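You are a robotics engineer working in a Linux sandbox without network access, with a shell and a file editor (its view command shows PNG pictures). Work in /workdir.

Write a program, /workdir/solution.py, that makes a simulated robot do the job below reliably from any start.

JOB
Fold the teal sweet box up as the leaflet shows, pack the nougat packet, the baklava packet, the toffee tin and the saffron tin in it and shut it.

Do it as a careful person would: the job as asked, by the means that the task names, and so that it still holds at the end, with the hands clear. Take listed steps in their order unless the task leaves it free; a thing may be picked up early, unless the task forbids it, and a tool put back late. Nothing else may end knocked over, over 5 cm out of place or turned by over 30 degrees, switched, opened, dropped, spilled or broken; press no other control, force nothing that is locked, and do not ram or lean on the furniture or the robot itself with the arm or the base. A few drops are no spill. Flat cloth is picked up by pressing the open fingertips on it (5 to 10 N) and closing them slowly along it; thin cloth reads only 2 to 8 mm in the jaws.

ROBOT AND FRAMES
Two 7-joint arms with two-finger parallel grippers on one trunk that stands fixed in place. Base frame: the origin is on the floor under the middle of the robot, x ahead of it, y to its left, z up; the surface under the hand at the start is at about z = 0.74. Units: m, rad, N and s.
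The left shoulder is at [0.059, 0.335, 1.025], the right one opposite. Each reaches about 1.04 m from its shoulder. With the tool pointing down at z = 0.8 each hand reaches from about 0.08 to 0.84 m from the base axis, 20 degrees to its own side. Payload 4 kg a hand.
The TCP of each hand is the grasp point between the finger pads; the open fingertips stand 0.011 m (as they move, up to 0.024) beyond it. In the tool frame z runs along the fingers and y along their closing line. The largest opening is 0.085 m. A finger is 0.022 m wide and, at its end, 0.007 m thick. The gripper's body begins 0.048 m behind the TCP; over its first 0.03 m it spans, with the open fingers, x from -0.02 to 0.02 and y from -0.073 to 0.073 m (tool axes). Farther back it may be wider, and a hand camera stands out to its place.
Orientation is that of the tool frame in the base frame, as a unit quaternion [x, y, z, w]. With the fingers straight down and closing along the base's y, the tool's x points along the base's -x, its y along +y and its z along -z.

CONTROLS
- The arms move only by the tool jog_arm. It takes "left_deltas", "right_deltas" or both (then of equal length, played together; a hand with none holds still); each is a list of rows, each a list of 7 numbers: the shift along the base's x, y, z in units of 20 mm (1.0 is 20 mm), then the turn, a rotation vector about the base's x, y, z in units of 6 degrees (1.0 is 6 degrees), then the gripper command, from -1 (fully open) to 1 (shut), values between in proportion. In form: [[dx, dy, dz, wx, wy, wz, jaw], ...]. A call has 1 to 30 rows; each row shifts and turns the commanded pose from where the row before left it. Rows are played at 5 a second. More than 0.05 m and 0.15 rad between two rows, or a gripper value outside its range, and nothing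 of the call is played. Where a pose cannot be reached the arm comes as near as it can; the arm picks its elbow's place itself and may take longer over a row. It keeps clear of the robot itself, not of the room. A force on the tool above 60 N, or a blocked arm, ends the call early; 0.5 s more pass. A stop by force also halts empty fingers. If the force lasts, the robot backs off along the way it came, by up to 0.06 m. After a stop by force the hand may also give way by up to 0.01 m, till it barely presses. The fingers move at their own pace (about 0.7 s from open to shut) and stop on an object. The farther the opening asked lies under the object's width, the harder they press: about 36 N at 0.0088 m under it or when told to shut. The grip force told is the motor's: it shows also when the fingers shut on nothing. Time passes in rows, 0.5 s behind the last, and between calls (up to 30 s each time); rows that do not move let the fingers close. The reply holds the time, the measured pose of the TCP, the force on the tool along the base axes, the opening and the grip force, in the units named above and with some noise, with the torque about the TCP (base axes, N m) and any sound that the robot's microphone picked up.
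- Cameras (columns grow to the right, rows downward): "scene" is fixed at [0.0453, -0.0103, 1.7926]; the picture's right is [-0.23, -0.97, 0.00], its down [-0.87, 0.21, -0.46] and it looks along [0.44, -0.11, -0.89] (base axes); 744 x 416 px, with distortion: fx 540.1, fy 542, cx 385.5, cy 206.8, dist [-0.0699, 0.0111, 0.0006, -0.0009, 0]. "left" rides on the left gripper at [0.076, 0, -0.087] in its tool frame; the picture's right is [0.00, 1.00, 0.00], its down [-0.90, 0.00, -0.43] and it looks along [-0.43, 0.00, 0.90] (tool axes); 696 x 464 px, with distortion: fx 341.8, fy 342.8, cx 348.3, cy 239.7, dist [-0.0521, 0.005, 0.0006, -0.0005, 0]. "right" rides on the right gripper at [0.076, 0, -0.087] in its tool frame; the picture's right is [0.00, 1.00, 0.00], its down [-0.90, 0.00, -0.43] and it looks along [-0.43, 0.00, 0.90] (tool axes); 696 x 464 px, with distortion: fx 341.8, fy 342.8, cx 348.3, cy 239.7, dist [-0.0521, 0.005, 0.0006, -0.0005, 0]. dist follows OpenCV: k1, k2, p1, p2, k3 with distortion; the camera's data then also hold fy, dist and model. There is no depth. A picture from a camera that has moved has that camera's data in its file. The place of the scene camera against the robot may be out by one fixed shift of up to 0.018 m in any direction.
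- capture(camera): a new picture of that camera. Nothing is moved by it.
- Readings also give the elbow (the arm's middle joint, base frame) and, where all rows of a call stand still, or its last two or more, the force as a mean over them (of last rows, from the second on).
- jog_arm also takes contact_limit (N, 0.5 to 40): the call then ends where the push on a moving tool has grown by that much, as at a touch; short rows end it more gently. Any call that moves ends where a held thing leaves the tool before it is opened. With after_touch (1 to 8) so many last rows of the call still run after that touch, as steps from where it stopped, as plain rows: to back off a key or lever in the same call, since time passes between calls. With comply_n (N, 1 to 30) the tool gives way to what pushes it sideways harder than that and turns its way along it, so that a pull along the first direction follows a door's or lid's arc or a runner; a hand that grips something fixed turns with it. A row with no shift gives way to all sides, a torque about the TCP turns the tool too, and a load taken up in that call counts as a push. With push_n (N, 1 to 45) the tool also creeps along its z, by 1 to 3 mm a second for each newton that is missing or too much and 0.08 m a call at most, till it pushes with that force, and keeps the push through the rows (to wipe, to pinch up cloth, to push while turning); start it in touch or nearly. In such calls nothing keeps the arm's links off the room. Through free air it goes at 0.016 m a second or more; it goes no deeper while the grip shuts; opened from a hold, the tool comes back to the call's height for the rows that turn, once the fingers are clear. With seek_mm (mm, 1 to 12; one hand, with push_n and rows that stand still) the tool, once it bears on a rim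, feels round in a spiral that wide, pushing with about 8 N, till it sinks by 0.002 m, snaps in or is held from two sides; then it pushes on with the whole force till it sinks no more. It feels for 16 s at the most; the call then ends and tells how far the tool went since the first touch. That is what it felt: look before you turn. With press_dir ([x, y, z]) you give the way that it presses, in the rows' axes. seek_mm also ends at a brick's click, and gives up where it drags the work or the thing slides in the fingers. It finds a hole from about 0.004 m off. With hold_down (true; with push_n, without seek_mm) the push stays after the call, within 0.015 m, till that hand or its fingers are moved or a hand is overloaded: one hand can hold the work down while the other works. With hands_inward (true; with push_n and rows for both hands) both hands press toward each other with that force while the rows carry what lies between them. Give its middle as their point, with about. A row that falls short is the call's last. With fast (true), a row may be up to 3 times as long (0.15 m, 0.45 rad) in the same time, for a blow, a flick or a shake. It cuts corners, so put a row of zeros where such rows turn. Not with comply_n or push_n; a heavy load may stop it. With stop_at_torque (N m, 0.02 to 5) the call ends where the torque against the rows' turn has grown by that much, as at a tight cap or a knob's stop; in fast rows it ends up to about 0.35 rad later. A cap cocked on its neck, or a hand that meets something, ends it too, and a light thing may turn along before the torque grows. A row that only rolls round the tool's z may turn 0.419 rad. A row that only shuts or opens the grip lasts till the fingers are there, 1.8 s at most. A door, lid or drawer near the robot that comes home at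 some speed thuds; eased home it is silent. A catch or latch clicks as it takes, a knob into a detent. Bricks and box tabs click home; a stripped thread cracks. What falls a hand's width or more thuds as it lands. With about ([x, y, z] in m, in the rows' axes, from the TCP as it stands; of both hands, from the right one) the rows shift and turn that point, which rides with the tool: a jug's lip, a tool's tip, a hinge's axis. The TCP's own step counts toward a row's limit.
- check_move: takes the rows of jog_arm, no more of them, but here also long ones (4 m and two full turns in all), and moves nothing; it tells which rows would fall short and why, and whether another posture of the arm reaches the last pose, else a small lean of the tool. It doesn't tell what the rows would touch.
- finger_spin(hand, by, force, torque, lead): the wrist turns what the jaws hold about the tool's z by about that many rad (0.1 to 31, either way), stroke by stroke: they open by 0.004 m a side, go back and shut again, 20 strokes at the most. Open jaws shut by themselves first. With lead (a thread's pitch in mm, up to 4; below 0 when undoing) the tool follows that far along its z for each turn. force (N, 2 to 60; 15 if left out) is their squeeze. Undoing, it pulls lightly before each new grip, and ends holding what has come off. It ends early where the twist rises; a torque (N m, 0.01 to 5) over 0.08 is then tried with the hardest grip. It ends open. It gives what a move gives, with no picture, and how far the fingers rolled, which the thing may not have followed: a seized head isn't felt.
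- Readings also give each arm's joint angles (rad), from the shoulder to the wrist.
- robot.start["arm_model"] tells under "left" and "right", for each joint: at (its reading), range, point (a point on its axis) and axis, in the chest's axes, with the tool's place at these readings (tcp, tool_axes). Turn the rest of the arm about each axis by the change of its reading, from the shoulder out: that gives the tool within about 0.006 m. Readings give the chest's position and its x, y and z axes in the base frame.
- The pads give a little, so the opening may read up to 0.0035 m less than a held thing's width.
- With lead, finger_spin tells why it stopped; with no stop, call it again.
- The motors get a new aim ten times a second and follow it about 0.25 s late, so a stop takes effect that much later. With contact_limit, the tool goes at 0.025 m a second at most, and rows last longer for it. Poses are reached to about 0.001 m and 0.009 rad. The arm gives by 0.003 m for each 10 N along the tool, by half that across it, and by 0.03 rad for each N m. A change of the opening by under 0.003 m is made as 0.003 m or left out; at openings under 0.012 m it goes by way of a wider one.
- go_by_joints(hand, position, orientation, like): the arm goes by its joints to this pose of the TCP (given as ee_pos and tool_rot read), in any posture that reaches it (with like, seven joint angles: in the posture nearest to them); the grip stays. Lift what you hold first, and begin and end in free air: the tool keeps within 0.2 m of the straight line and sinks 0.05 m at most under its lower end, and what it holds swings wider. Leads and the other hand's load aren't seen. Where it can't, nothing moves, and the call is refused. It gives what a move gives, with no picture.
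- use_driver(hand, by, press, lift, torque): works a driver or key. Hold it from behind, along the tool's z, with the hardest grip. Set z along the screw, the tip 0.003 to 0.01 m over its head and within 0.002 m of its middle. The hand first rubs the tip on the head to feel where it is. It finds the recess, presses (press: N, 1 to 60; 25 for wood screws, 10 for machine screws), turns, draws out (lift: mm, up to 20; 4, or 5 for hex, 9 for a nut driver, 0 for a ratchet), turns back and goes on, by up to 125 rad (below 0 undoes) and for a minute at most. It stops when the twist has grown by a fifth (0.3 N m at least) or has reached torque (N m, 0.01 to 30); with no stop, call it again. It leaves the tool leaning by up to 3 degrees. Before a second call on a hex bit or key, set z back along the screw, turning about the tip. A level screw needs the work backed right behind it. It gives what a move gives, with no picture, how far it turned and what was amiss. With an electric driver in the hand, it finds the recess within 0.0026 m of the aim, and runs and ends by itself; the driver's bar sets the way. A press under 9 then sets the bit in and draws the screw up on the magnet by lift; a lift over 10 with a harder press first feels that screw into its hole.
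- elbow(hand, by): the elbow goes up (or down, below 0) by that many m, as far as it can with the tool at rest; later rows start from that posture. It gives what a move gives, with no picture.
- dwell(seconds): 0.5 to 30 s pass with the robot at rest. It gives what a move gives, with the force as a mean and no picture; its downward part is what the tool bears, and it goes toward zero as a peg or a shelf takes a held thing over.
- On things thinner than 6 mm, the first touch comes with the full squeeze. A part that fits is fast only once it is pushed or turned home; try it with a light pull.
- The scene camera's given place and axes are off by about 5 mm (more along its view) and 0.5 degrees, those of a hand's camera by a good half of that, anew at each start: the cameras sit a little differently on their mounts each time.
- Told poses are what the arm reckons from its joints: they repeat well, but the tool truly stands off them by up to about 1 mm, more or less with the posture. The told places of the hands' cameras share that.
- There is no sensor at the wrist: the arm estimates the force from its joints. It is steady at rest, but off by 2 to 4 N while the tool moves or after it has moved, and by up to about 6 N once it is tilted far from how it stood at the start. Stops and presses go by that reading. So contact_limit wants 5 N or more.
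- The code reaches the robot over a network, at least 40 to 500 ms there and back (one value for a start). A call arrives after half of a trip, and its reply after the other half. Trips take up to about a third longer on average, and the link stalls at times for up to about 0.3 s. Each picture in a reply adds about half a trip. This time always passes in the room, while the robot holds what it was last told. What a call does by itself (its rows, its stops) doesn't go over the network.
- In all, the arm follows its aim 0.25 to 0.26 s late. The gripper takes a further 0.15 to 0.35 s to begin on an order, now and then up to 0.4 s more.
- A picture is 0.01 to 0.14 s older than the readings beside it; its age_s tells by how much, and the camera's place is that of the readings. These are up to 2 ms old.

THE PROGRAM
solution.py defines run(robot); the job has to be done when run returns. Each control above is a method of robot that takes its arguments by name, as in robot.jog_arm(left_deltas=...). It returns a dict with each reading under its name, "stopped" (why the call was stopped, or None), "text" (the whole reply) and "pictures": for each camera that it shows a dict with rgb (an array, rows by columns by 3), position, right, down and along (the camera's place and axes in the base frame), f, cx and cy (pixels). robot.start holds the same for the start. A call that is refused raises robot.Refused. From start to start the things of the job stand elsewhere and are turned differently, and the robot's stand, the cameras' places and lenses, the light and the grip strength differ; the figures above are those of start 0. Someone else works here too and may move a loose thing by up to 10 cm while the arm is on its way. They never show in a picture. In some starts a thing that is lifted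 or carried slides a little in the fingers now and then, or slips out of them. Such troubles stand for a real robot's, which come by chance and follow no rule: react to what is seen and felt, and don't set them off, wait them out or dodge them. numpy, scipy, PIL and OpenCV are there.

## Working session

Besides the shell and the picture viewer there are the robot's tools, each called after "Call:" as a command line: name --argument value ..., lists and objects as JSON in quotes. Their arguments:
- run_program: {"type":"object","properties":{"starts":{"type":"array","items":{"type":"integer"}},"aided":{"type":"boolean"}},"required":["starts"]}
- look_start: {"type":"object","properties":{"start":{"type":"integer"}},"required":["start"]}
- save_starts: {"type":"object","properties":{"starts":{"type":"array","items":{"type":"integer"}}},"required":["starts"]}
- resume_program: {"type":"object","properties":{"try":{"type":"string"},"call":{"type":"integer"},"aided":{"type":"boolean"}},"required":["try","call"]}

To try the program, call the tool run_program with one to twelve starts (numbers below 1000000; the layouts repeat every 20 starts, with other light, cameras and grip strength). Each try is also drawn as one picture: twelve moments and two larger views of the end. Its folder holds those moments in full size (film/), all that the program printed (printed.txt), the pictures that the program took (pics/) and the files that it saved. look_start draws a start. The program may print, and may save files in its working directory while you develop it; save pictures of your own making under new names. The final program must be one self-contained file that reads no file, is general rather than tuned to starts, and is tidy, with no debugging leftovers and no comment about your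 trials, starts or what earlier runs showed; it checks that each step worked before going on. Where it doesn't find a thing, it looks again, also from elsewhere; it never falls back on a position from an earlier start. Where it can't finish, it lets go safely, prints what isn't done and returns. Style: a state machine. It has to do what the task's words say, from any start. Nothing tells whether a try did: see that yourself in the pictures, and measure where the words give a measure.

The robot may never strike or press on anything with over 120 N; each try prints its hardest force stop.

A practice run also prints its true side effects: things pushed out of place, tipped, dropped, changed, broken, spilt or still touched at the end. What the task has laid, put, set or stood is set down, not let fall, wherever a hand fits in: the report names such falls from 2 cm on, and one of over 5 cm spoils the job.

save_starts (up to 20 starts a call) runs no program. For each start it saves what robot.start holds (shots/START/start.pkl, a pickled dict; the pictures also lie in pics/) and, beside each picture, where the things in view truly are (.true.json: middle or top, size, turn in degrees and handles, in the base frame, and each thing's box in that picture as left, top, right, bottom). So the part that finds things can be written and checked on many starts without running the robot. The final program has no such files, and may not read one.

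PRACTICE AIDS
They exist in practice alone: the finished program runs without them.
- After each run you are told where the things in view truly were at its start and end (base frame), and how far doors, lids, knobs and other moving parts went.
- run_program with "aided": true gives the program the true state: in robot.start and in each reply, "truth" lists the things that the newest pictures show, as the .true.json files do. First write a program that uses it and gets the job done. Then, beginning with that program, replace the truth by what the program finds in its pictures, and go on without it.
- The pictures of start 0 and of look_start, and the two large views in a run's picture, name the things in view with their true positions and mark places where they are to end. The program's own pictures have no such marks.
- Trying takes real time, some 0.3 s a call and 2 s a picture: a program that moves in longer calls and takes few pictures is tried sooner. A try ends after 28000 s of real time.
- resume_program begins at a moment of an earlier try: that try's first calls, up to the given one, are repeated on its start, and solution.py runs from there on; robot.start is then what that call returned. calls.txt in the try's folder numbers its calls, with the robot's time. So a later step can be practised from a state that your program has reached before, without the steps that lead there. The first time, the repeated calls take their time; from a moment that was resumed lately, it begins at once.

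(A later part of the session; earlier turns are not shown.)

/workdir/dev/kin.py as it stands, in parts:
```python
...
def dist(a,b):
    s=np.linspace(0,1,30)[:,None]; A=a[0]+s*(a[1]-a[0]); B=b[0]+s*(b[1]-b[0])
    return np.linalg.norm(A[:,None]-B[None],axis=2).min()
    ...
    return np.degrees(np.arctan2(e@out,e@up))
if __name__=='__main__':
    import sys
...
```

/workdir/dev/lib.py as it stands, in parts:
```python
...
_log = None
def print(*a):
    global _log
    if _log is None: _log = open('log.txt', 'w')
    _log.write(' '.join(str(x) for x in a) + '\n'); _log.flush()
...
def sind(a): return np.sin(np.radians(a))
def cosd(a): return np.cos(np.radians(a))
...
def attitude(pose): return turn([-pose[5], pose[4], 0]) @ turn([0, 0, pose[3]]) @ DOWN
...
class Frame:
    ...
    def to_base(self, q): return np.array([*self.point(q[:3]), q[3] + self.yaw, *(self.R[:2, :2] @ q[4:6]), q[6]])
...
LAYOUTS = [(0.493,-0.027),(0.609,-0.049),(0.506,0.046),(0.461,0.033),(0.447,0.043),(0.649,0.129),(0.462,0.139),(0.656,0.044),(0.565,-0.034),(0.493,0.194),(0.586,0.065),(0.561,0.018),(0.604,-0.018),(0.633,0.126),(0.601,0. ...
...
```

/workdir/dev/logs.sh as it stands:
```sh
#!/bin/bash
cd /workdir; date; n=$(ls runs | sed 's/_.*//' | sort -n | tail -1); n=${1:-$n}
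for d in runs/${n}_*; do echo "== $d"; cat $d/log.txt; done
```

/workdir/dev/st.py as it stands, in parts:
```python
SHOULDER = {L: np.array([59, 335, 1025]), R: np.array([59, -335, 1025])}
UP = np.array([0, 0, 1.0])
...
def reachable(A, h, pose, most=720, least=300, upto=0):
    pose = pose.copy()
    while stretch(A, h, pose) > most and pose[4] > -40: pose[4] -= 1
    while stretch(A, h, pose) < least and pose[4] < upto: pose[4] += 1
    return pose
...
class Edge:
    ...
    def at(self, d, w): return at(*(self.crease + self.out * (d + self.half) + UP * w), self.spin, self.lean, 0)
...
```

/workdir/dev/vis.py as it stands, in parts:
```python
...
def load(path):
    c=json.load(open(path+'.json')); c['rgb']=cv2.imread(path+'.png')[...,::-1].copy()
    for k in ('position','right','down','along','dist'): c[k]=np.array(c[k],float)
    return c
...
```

```bash
cd /workdir/dev; ./logs.sh
```

```text
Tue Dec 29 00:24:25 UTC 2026
== runs/032_start0
base     z0 -0.1 w  5.9 th  8.2 slip  0.2 give 11.1,-3.5 F  13, -6 d 38.6
wait     z0 -0.1 w  5.5 th  7.7 slip  0.2 give 11.3,-3.9 F  15, -3 d 38.7
down     z0 -0.2 w  6.9 th  9.8 slip  0.1 give 10.9,-2.5 F  17, -2 d 38.3
downwait z0  0.0 w  6.8 th  9.5 slip  0.2 give 10.9,-2.6 F  14, -5 d 38.4
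nocouple z0 -0.2 w  5.6 th  7.7 slip  0.3 give 11.1,-2.7 F  15, -5 d 38.2
p14      z0 -0.2 w  7.1 th  9.7 slip  0.4 give  7.2,-1.9 F   9, -6 d 38.5
p28      z0 -0.2 w  7.0 th  9.8 slip  0.2 give 14.5,-2.9 F  20, -4 d 38.1
slow     z0  0.0 w  6.6 th  8.9 slip  0.4 give 10.9,-2.8 F  17, -3 d 38.4
under    z0  0.0 w  6.9 th  9.7 slip  0.2 give 11.0,-2.6 F  17, -4 d 38.5
over5    z0 -0.1 w  6.6 th  9.3 slip  0.1 give 10.7,-2.9 F  15, -5 d 38.2
 0       z0 -0.1 w  0.1 th  0.3 slip -0.1 give -1.1, 1.1 F   1,  6 d 39.3
 1       z0 -0.1 w  0.2 th  0.1 slip  0.1 give  4.9,-0.3 F   8,  3 d 39.1
 2       z0 -0.1 w  0.3 th  0.1 slip  0.3 give 11.1,-1.7 F  17,  3 d 39.2
 3       z0 -0.1 w  1.3 th  1.6 slip  0.2 give 11.3,-4.1 F  15, -4 d 39.2
 4       z0 -0.1 w  3.8 th  5.0 slip  0.3 give 11.2,-4.1 F  16, -4 d 38.9
 5       z0 -0.1 w  5.1 th  7.3 slip  0.0 give 11.0,-4.3 F  17, -4 d 38.5
ratchet  z0 -0.1 w  4.0 th 11.2 slip -3.8 give 10.3,-2.8 F  13, -5 d 39.4
base     z0 -0.1 w  6.6 th  7.1 slip  0.8 give 12.1,-3.8 F  14, -0 d 46.4
wait     z0 -0.1 w  6.8 th  8.2 slip  0.1 give 12.2,-3.6 F  14, -1 d 46.6
down     z0  0.1 w  6.3 th  7.5 slip  0.2 give 12.1,-4.1 F  13, -1 d 46.5
downwait z0  0.0 w  7.0 th  8.7 slip -0.1 give 11.9,-3.4 F  15, -2 d 46.3
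nocouple z0 -0.1 w  6.4 th  7.2 slip  0.5 give 12.7,-3.3 F  14,  0 d 46.6
p14      z0  0.1 w  6.9 th  8.4 slip  0.0 give  8.3,-3.2 F   9, -1 d 46.5
p28      z0 -0.1 w  7.0 th  7.8 slip  0.6 give 15.9,-3.8 F  18,  0 d 46.4
slow     z0  0.0 w  7.3 th  8.4 slip  0.5 give 11.9,-3.1 F  14, -2 d 46.2
under    z0  1.3 w  7.3 th  8.6 slip  0.2 give 11.7,-3.2 F  15, -0 d 46.0
over5    z0  0.1 w  7.4 th  8.7 slip  0.3 give 12.2,-3.1 F  14, -1 d 46.5
 0       z0  0.1 w -0.1 th  0.0 slip -0.1 give  1.3, 1.1 F   1,  5 d 48.6
 1       z0  0.1 w  0.1 th -0.0 slip  0.1 give  5.9,-0.1 F   7,  5 d 47.1
 2       z0  0.1 w  0.2 th -0.0 slip  0.2 give 11.9,-1.5 F  14,  4 d 47.1
 3       z0  0.1 w  3.3 th  3.7 slip  0.3 give 12.0,-2.5 F  14,  1 d 46.9
 4       z0  0.1 w  5.4 th  6.2 slip  0.3 give 12.0,-3.3 F  14,  1 d 46.6
 5       z0  0.1 w  7.4 th  8.7 slip  0.3 give 11.5,-3.0 F  13, -0 d 45.9
ratchet  z0  0.0 w  4.0 th  8.6 slip -3.1 give 10.9,-3.3 F  13, -1 d 47.0
== runs/032_start7
base     z0 -0.6 w  5.5 th  7.5 slip  0.3 give 11.4,-5.4 F  12, -2 d 39.0
wait     z0 -0.6 w  5.7 th  7.7 slip  0.4 give 11.5,-5.2 F  13, -1 d 39.2
down     z0 -0.5 w  6.7 th  9.3 slip  0.3 give 11.3,-4.2 F  13, -2 d 39.0
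downwait z0 -0.7 w  6.3 th  8.2 slip  0.6 give 11.4,-4.6 F  11, -4 d 39.0
nocouple z0 -0.7 w  3.5 th  4.9 slip  0.1 give 11.8,-4.4 F  11, -2 d 39.2
p14      z0 -0.7 w  9.8 th  1.0 slip  9.1 give  1.1,-0.2 F   0, -2 d 32.5
p28      z0 -0.6 w  6.7 th  9.8 slip -0.1 give 14.7,-5.1 F  16, -2 d 38.7
slow     z0 -0.5 w  6.4 th  8.7 slip  0.4 give 11.4,-4.5 F  11, -2 d 39.0
under    z0  0.6 w  7.0 th  8.8 slip  0.9 give 11.0,-4.0 F  13, -2 d 38.7
over5    z0 -0.6 w  7.3 th 10.0 slip  0.3 give 10.9,-3.7 F  13, -3 d 38.5
 0       z0 -0.5 w  0.2 th  0.3 slip -0.0 give  0.9, 1.5 F   1, -1 d 41.5
 1       z0 -0.5 w  1.5 th  0.5 slip  1.2 give  4.7, 0.4 F   6, -1 d 39.2
 2       z0 -0.5 w  1.9 th  0.7 slip  1.4 give 10.7,-1.5 F  13, -2 d 39.1
 3       z0 -0.5 w  4.7 th  4.8 slip  1.4 give 11.2,-2.4 F  12, -3 d 39.1
 4       z0 -0.5 w 12.9 th  0.4 slip 12.6 give -0.9, 3.4 F  -1,  2 d 26.9
 5       z0 -0.5 w 12.5 th  0.4 slip 12.2 give  0.6, 1.6 F   0, -1 d 28.3
ratchet  z0 -0.5 w  5.0 th 11.3 slip -2.9 give 10.5,-3.4 F  11, -4 d 39.7
base     z0 -0.6 w  7.1 th  8.3 slip  0.3 give 12.5,-4.9 F  14, -1 d 47.0
wait     z0 -0.9 w  6.5 th  7.2 slip  0.6 give 12.7,-5.5 F  17, -2 d 47.2
down     z0 -0.6 w  6.9 th  8.4 slip  0.1 give 12.3,-5.1 F  15, -2 d 46.8
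downwait z0 -0.8 w  6.9 th  7.9 slip  0.5 give 12.2,-5.1 F  13, -1 d 46.8
nocouple z0 -0.6 w  4.6 th  5.2 slip  0.4 give 13.3,-4.8 F  15, -0 d 47.5
p14      z0 -0.7 w  6.8 th  8.2 slip  0.1 give  9.1,-4.4 F  10, -3 d 47.3
p28      z0 -0.7 w  6.1 th  7.2 slip  0.2 give 16.2,-6.7 F  21, -0 d 47.0
slow     z0 -0.7 w  6.4 th  7.6 slip  0.2 give 12.9,-5.6 F  14, -2 d 47.4
under    z0  0.5 w  6.9 th  8.2 slip  0.2 give 12.1,-5.1 F  15, -0 d 46.6
over5    z0 -0.7 w  6.8 th  7.6 slip  0.6 give 12.7,-5.2 F  15, -2 d 47.2
 0       z0 -0.7 w  0.0 th  0.5 slip -0.4 give  2.6, 1.4 F   4,  5 d 50.1
 1       z0 -0.7 w  0.2 th  0.4 slip -0.1 give  6.5,-0.7 F   7,  2 d 47.9
 2       z0 -0.7 w  0.3 th  0.4 slip -0.0 give 12.5,-2.9 F  15,  3 d 47.9
 3       z0 -0.7 w  2.6 th  3.0 slip  0.2 give 12.5,-4.9 F  16, -1 d 47.4
 4       z0 -0.7 w  5.0 th  5.9 slip  0.2 give 12.6,-5.3 F  15, -2 d 47.3
 5       z0 -0.7 w  6.5 th  7.8 slip  0.1 give 12.6,-5.5 F  16, -2 d 47.1
ratchet  z0 -0.7 w  3.9 th  9.0 slip -3.5 give 11.7,-5.0 F  14, -2 d 47.8
== runs/032_start9
base     z0 -0.4 w  5.9 th  8.4 slip  0.1 give 11.7,-3.6 F  14, -4 d 39.2
wait     z0 -0.4 w  6.0 th  8.9 slip -0.2 give 11.8,-3.5 F  15, -2 d 39.3
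down     z0 -0.7 w  6.0 th  8.3 slip  0.2 give 11.9,-3.5 F  14, -2 d 39.3
downwait z0 -0.8 w  6.5 th  8.8 slip  0.4 give 11.7,-3.0 F  14, -4 d 39.2
nocouple z0 -0.5 w  5.1 th  7.0 slip  0.2 give 12.4,-3.0 F  15, -2 d 39.6
p14      z0 -0.5 w  6.4 th  9.2 slip  0.0 give  7.9,-2.6 F  10, -3 d 39.2
p28      z0 -0.6 w  6.4 th  8.8 slip  0.3 give 15.2,-3.5 F  20, -2 d 38.9
slow     z0 -0.7 w  6.2 th  8.8 slip  0.1 give 11.7,-3.3 F  14, -2 d 39.2
under    z0  0.6 w  6.4 th  9.0 slip  0.1 give 11.6,-3.1 F  16, -2 d 39.1
over5    z0 -0.4 w  6.8 th  9.4 slip  0.2 give 11.7,-2.7 F  16, -3 d 39.2
 0       z0 -0.4 w  0.1 th  0.3 slip -0.1 give -0.1, 1.3 F   1, -0 d 40.3
 1       z0 -0.4 w  0.4 th  0.4 slip  0.1 give  5.8,-0.0 F   7, -1 d 40.1
 2       z0 -0.4 w  0.3 th  0.5 slip -0.0 give 11.6,-1.7 F  16,  1 d 39.8
 3       z0 -0.4 w  3.7 th  5.1 slip  0.2 give 12.0,-1.9 F  15, -2 d 39.8
 4       z0 -0.4 w  6.0 th  8.3 slip  0.2 give 11.5,-2.0 F  14, -2 d 39.2
 5       z0 -0.4 w  7.2 th 10.3 slip  0.1 give 11.4,-2.3 F  14, -2 d 38.9
ratchet  z0 -0.6 w  3.9 th 10.1 slip -3.1 give 11.0,-2.9 F  13, -2 d 40.1
base     z0 -0.9 w  6.9 th  7.6 slip  0.7 give 13.2,-3.7 F  15, -1 d 47.6
wait     z0 -0.5 w  7.8 th  9.0 slip  0.5 give 12.6,-2.8 F  15, -2 d 47.0
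down     z0 -0.6 w  7.8 th  9.3 slip  0.2 give 12.8,-2.8 F  14, -2 d 47.2
downwait z0 -0.8 w  7.5 th  8.4 slip  0.7 give 12.9,-3.1 F  14, -2 d 47.2
nocouple z0 -0.7 w  6.9 th  7.8 slip  0.5 give 13.3,-3.1 F  16, -2 d 47.3
p14      z0 -0.7 w  7.6 th  8.7 slip  0.5 give  9.0,-2.6 F  10, -3 d 47.2
p28      z0 -0.8 w  8.1 th  9.1 slip  0.7 give 15.8,-3.0 F  20, -2 d 46.3
slow     z0 -0.8 w  7.8 th  8.9 slip  0.6 give 12.8,-2.8 F  14, -2 d 47.2
under    z0 -0.4 w  7.7 th  8.7 slip  0.6 give 12.9,-3.0 F  13, -1 d 47.3
over5    z0 -0.6 w  7.3 th  8.6 slip  0.3 give 12.7,-3.4 F  13, -2 d 47.1
 0       z0 -0.7 w  0.1 th  0.0 slip  0.1 give  1.8, 1.1 F   2,  5 d 49.1
 1       z0 -0.7 w  0.1 th  0.1 slip  0.0 give  6.6,-0.4 F   7,  3 d 47.9
 2       z0 -0.7 w  0.4 th  0.2 slip  0.3 give 12.7,-1.5 F  14,  0 d 47.9
 3       z0 -0.7 w  2.9 th  3.2 slip  0.3 give 12.8,-3.0 F  16, -2 d 47.6
 4       z0 -0.7 w  6.1 th  7.1 slip  0.3 give 12.8,-2.7 F  16, -2 d 47.4
 5       z0 -0.7 w  7.7 th  8.9 slip  0.5 give 12.7,-2.9 F  16, -2 d 47.0
ratchet  z0 -0.7 w  4.4 th  9.3 slip -3.2 give 11.8,-3.0 F  14, -2 d 47.8
```

```bash
cd /workdir/dev
python3 kin.py 031_start5 031_start7 031_start9 | cut -c1-1400
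cat > clear.py <<'E'
import numpy as np
exec(open('lib.py').read().replace('def print(','def _p(')); exec(open('st.py').read())
from kin import dist
class AA: pass
def arm(A,h,pose,sw):
    q=A.frame.to_base(pose); M=attitude(q); tip=q[:3]; W=tip-334*M[:,2]; S=SHOULDER[h]; d=W-S; n=np.linalg.norm(d); d/=n
    a=(420**2-314**2+n*n)/(2*n); r=np.sqrt(max(420**2-a*a,0)); up=UP-d*d[2]; up/=np.linalg.norm(up); out=np.cross(up,d)*(1 if h==L else -1)
    E=S+a*d+r*(cosd(sw)*up+sind(sw)*out); F=tip-166*M[:,2]
    return dict(fore=(E,W),wrist=(W,F),grip=(F,tip-84*M[:,2]),cam=(tip+M@[76,0,-111],)*2),n
def gap(A,pl,pr,sl=-10,sr=-20):
    (a,nl),(b,nr)=arm(A,L,pl,sl),arm(A,R,pr,sr)
    return min((round(dist(a[i],b[j])),i,j) for i in a for j in b)
if __name__=='__main__':
  for lu,lv,u in ((-10,-12,-52),(-10,-20,-55),(-20,-20,-55),(0,-25,-55),(-10,-30,-55),(-20,-30,-55),(0,-35,-55)):
    res=[]
    for k in (5,13,7,10,9,18,4,6,1):
        A=AA(); A.frame=Frame(LAYOUTS[k][0]*1000,LAYOUTS[k][1]*1000,0)
        lean=reachable(A,L,at(55,75,15,180,(12,0)))[4]
        pr=reachable(A,R,at(u,88,52,-270,(lu,lv),0))
        g=gap(A,at(55,88,12,180,(lean,0),0),pr); res.append(f"{k}:{g[0]}{g[1][0]}{g[2][0]}({lean:.0f},{pr[4]:.0f})")
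    print(lu,lv,*res)
E
python3 clear.py
```

```text
031_start5 5:-20/-67/296 9:-16/-19/295 12:-13/-17/128 17:-15/-17/121 22:-14/-17/119 27:-21/-14/218 32:-20/-12/196 37:-15/-12/268 46:-12/-12/246 55:-2/-12/216 60:-18/-15/226 66:-3/-14/276 71:-3/-14/216 76:-18/-14/142 80:-3/-18/246 83:-3/-16/301 88:-3/-16/230 92:-8/-17/199 96:-9/-15/197 100:-9/-15/201 104:-16/-21/142 107:-19/-13/159 111:-10/-13/182 114:-18/-13/164 118:-15/-13/170
  last [(118, 'fore', 'wrist'), (124, 'fore', 'fore'), (142, 'grip', 'grip')]
031_start7 5:-39/-64/255 10:-7/-17/295 13:-6/-14/128 17:-6/-14/122 22:-5/-13/120 27:-9/-10/211 33:-9/-9/180 35:-9/-9/197 40:-11/-9/188 44:-11/-9/189 49:-3/-9/269 57:1/-9/247 66:11/-9/215 71:-4/-12/226 77:14/-12/278 82:13/-12/216 86:-4/-12/145 92:14/-15/247 94:13/-13/303 98:12/-14/230 102:6/-15/200 106:6/-13/193 110:6/-15/199 115:-1/-16/139 118:-3/-10/153 122:5/-10/175 127:-1/-35/118 130:-1/-34/133 134:-0/-32/281 140:-1/14/255 146:-1/19/224 152:-1/23/233 158:-9/13/123 163:-9/14/118 167:-9/14/112 170:-9/13/123 174:-9/14/117 179:-9/14/112
  last [(117, 'grip', 'cam'), (121, 'wrist', 'cam'), (173, 'grip', 'grip')]
031_start9 5:7/-68/296 9:7/-12/297 14:10/-9/131 18:13/-9/123 24:13/-9/122 30:21/-7/226 36:21/-6/216 41:25/-5/275 50:24/-5/247 60:31/-5/215 66:13/-9/229 72:36/-9/279 78:35/-9/219 83:14/-9/148 88:35/-14/248 92:35/-11/305 96:34/-11/232 101:26/-13/205 106:26/-18/180 110:26/-18/189 115:21/-17/151 119:17/-6/163 123:25/-6/186 127:20/-32/148 137:20/-31/148 141:21/-30/149 146:20/-24/307 152:12/20/260 157:12/24/230 164:12/28/227 172:13/16/126 177:13/18/120 182:13/18/118 189:14/24/211 194:15/25/182 197:15/25/202 204:15/22/135 210:10/5/195 215:10/4/181 221:9/4/181 227:10/5/426 234:11/16/372 240:11/2/341 249:11/12/456 259:19/9/606 268:0/9/344 272:-1/10/345 280:-1/9/622 285:-0/9/417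 290:-1/9/629 299:-1/14/659 309:-1/1/290 316:-1/-1/573 324:-1/-3/670
  last [(242, 'fore', 'wrist'), (243, 'fore', 'fore'), (263, 'wrist', 'grip')]
-10 -12 5:94fw(10,-10) 13:97ff(12,-10) 7:110fw(5,-10) 10:121ff(12,-10) 9:139ff(12,-10) 18:138ff(12,-10) 4:145gg(12,-10) 6:145gg(12,-10) 1:136fw(7,-10)
-10 -20 5:136fw(10,-10) 13:140fw(12,-10) 7:137gg(5,-10) 10:149gg(12,-10) 9:149gg(12,-10) 18:149gg(12,-10) 4:149gg(12,-10) 6:149gg(12,-10) 1:141gg(7,-10)
-20 -20 5:149fw(10,-20) 13:153fw(12,-20) 7:150gg(5,-20) 10:161gg(12,-20) 9:161gg(12,-20) 18:161gg(12,-20) 4:161gg(12,-20) 6:161gg(12,-20) 1:154gg(7,-20)
0 -25 5:133gg(10,0) 13:136gg(12,0) 7:125gg(5,0) 10:136gg(12,0) 9:136gg(12,0) 18:136gg(12,0) 4:136gg(12,0) 6:136gg(12,0) 1:128gg(7,0)
-10 -30 5:147gg(10,-10) 13:150gg(12,-10) 7:140gg(5,-10) 10:150gg(12,-10) 9:150gg(12,-10) 18:150gg(12,-10) 4:150gg(12,-10) 6:150gg(12,-10) 1:143gg(7,-10)
-20 -30 5:159gg(10,-20) 13:162gg(12,-20) 7:152gg(5,-20) 10:162gg(12,-20) 9:162gg(12,-20) 18:162gg(12,-20) 4:162gg(12,-20) 6:162gg(12,-20) 1:155gg(7,-20)
0 -35 5:136gg(10,0) 13:139gg(12,0) 7:128gg(5,0) 10:139gg(12,0) 9:139gg(12,0) 18:139gg(12,0) 4:139gg(12,0) 6:139gg(12,0) 1:132gg(7,0)
```

```bash
cd /workdir/dev
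python3 - <<'E'
import cv2,numpy as np
ims=[cv2.resize(cv2.imread(f'/workdir/shots/{k}/pics/000_scene.png'),(372,208),interpolation=cv2.INTER_AREA) for k in range(20)]
cv2.imwrite('/workdir/tmp/a.png',np.vstack([np.hstack(ims[i:i+4]) for i in range(0,20,4)]))
import pickle
S=pickle.load(open('/workdir/shots/3/start.pkl','rb')); print(S.keys()); print({k:(v if k!='rgb' else v.shape) for k,v in S['pictures']['left'].items()})
for k in range(20):
    S=pickle.load(open(f'/workdir/shots/{k}/start.pkl','rb')); print(k,S['left_ee_pos'],S['right_ee_pos'],S['chest position'],[ (p['rgb'].shape[:2],round(p['f'])) for p in S['pictures'].values()][:2],S['pictures']['scene']['position'])
E
```

```text
dict_keys(['stopped', 'text', 'clock', 'left_ee_pos', 'left_tool_rot', 'left_ft_force', 'left_ft_torque', 'left_finger_gap', 'left_gripper_force', 'left_joint angles', 'left_elbow', 'right_ee_pos', 'right_tool_rot', 'right_ft_force', 'right_ft_torque', 'right_finger_gap', 'right_gripper_force', 'right_joint angles', 'right_elbow', 'chest position', 'chest axes', 'pictures', 'arm_model'])
{'position': array([0.4271, 0.2059, 1.0717]), 'right': array([-2.4e-03,  1.0e+00, -7.0e-04]), 'down': array([0.9027, 0.0024, 0.4301]), 'along': array([ 4.301e-01,  5.000e-04, -9.027e-01]), 'f': 341.8, 'cx': 348.3, 'cy': 239.7, 'fy': 342.8, 'dist': array([-0.0521,  0.005 ,  0.0006, -0.0005,  0.    ]), 'model': 'radial', 'age_s': 0.026, 'rgb': (464, 696, 3)}
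0 [0.5028, 0.2077, 0.9905] [0.4893, -0.2378, 1.0705] [-0.0001, -0.0001, 1.0249] [((416, 744), 540), ((464, 696), 342)] [ 0.0453 -0.0103  1.7926]
1 [0.5204, 0.1565, 0.9874] [0.5777, -0.3964, 0.989] [0.0, 0.0, 1.0248] [((416, 744), 425), ((464, 696), 342)] [0.3946 0.6673 1.3524]
2 [0.5071, 0.1957, 1.0195] [0.5092, -0.1907, 1.0338] [0.0001, -0.0, 1.0249] [((416, 744), 540), ((464, 696), 342)] [-0.0675  0.0418  2.1032]
3 [0.5031, 0.2062, 0.9857] [0.5087, -0.1915, 1.0253] [-0.0002, -0.0001, 1.0249] [((416, 744), 540), ((464, 696), 342)] [0.076  0.095  1.7961]
4 [0.418, 0.1913, 1.0852] [0.4937, -0.2271, 1.0648] [-0.0, 0.0, 1.0247] [((416, 744), 540), ((464, 696), 342)] [ 0.0418 -0.0679  1.774 ]
5 [0.485, 0.2453, 1.0117] [0.436, -0.1461, 1.0582] [0.0001, -0.0001, 1.0248] [((416, 744), 313), ((464, 696), 342)] [ 0.4065 -0.2419  1.8042]
6 [0.4574, 0.2929, 1.0603] [0.3752, -0.0249, 1.0077] [-0.0, 0.0001, 1.0249] [((416, 744), 540), ((464, 696), 342)] [-0.1202  0.0054  2.128 ]
7 [0.557, 0.3066, 0.9922] [0.5139, -0.1775, 0.9939] [0.0001, -0.0, 1.0251] [((416, 744), 540), ((464, 696), 342)] [ 0.2174 -0.2176  2.1395]
8 [0.4358, 0.1476, 1.0833] [0.5147, -0.2841, 1.0385] [-0.0002, -0.0001, 1.0248] [((416, 744), 480), ((464, 696), 342)] [ 0.2268 -0.0253  1.8577]
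9 [0.465, 0.4204, 1.0845] [0.3747, -0.031, 1.0592] [0.0002, -0.0, 1.0248] [((416, 744), 499), ((464, 696), 342)] [0.0076 0.7202 1.449 ]
10 [0.501, 0.2961, 1.0684] [0.5221, -0.1501, 1.0134] [0.0001, -0.0001, 1.0248] [((416, 744), 402), ((464, 696), 342)] [0.3091 0.1471 1.7961]
11 [0.4266, 0.172, 1.0856] [0.4692, -0.2746, 1.0096] [-0.0, 0.0001, 1.0248] [((416, 744), 452), ((464, 696), 342)] [ 0.2881 -0.1144  1.8261]
12 [0.5201, 0.1591, 1.0269] [0.4798, -0.2564, 1.0582] [-0.0001, 0.0, 1.0246] [((416, 744), 434), ((464, 696), 342)] [ 0.3218 -0.0235  1.8276]
13 [0.5278, 0.3639, 1.0829] [0.4408, -0.1309, 1.0725] [0.0001, -0.0001, 1.0247] [((416, 744), 345), ((464, 696), 342)] [ 0.425  -0.2431  1.7516]
14 [0.4993, 0.2141, 1.0361] [0.4372, -0.1408, 1.0498] [0.0001, 0.0001, 1.0249] [((416, 744), 540), ((464, 696), 342)] [ 0.1141 -0.0641  2.1391]
15 [0.4385, 0.3209, 1.0428] [0.515, -0.1733, 1.0018] [0.0001, -0.0001, 1.0247] [((416, 744), 540), ((464, 696), 342)] [ 0.0854 -0.0416  2.1329]
16 [0.4269, 0.171, 1.0658] [0.5534, -0.3564, 1.0112] [-0.0001, 0.0001, 1.0248] [((416, 744), 540), ((464, 696), 342)] [0.191  0.0858 1.7519]
17 [0.5283, 0.1278, 0.9831] [0.4875, -0.242, 1.0113] [0.0001, 0.0001, 1.025] [((416, 744), 490), ((464, 696), 342)] [ 0.1359 -0.188   1.7932]
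18 [0.507, 0.3686, 0.9784] [0.5303, -0.119, 1.0051] [0.0001, 0.0, 1.025] [((416, 744), 540), ((464, 696), 342)] [ 0.0784 -0.0863  2.1907]
19 [0.4371, 0.1431, 1.0563] [0.4545, -0.2979, 1.0723] [-0.0, -0.0001, 1.0248] [((416, 744), 361), ((464, 696), 342)] [ 0.3377 -0.0327  1.8392]
```

View /workdir/tmp/a.png

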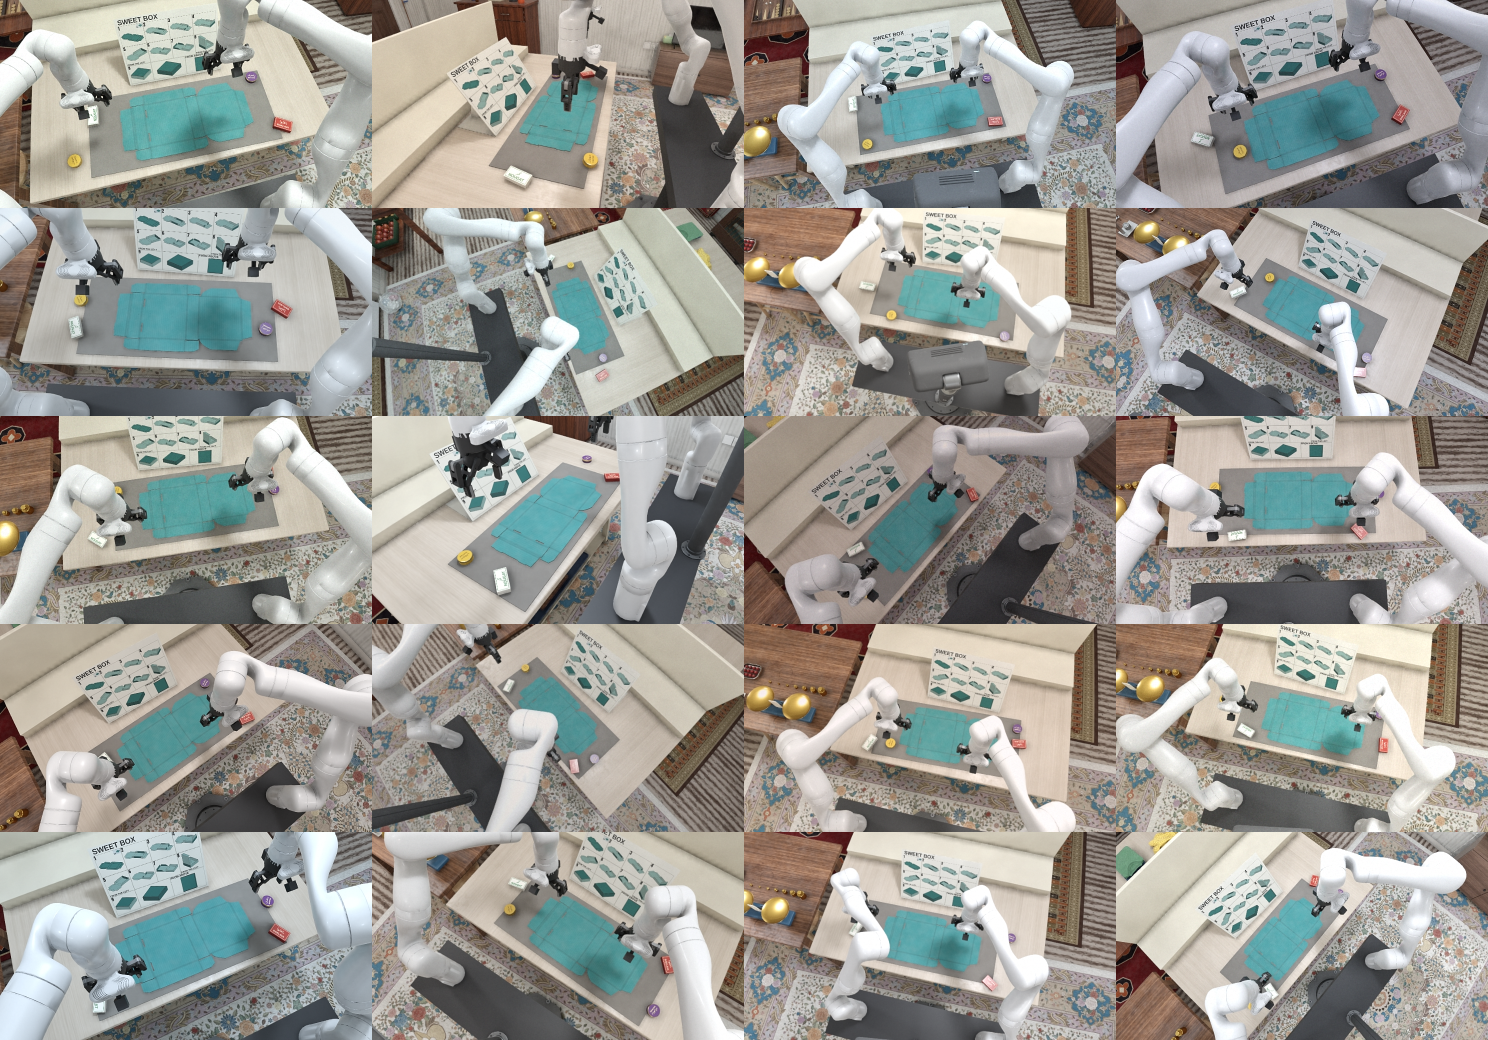

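```bash
cd /workdir/dev; ls -la
```

```text
total 88
drwxr-xr-x 3 agent agent  4096 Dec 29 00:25 .
drwxr-xr-x 8 agent agent  4096 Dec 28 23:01 ..
-rw-r--r-- 1 agent agent  1229 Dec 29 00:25 clear.py
-rw-r--r-- 1 agent agent  1719 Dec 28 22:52 e17.py
-rw-r--r-- 1 agent agent  1636 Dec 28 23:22 e18.py
-rw-r--r-- 1 agent agent  3260 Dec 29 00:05 e19.py
-rw-r--r-- 1 agent agent  2447 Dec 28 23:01 fake.py
-rw-r--r-- 1 agent agent  1586 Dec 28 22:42 kin.py
-rw-r--r-- 1 agent agent  8283 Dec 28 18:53 lib.py
-rwxr-xr-x 1 agent agent   152 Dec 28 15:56 logs.sh
-rwxr-xr-x 1 agent agent    68 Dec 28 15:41 mk.sh
drwxr-xr-x 2 agent agent  4096 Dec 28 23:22 old
-rw-r--r-- 1 agent agent 17569 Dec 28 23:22 st.py
-rw-r--r-- 1 agent agent   814 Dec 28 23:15 vis.py
```

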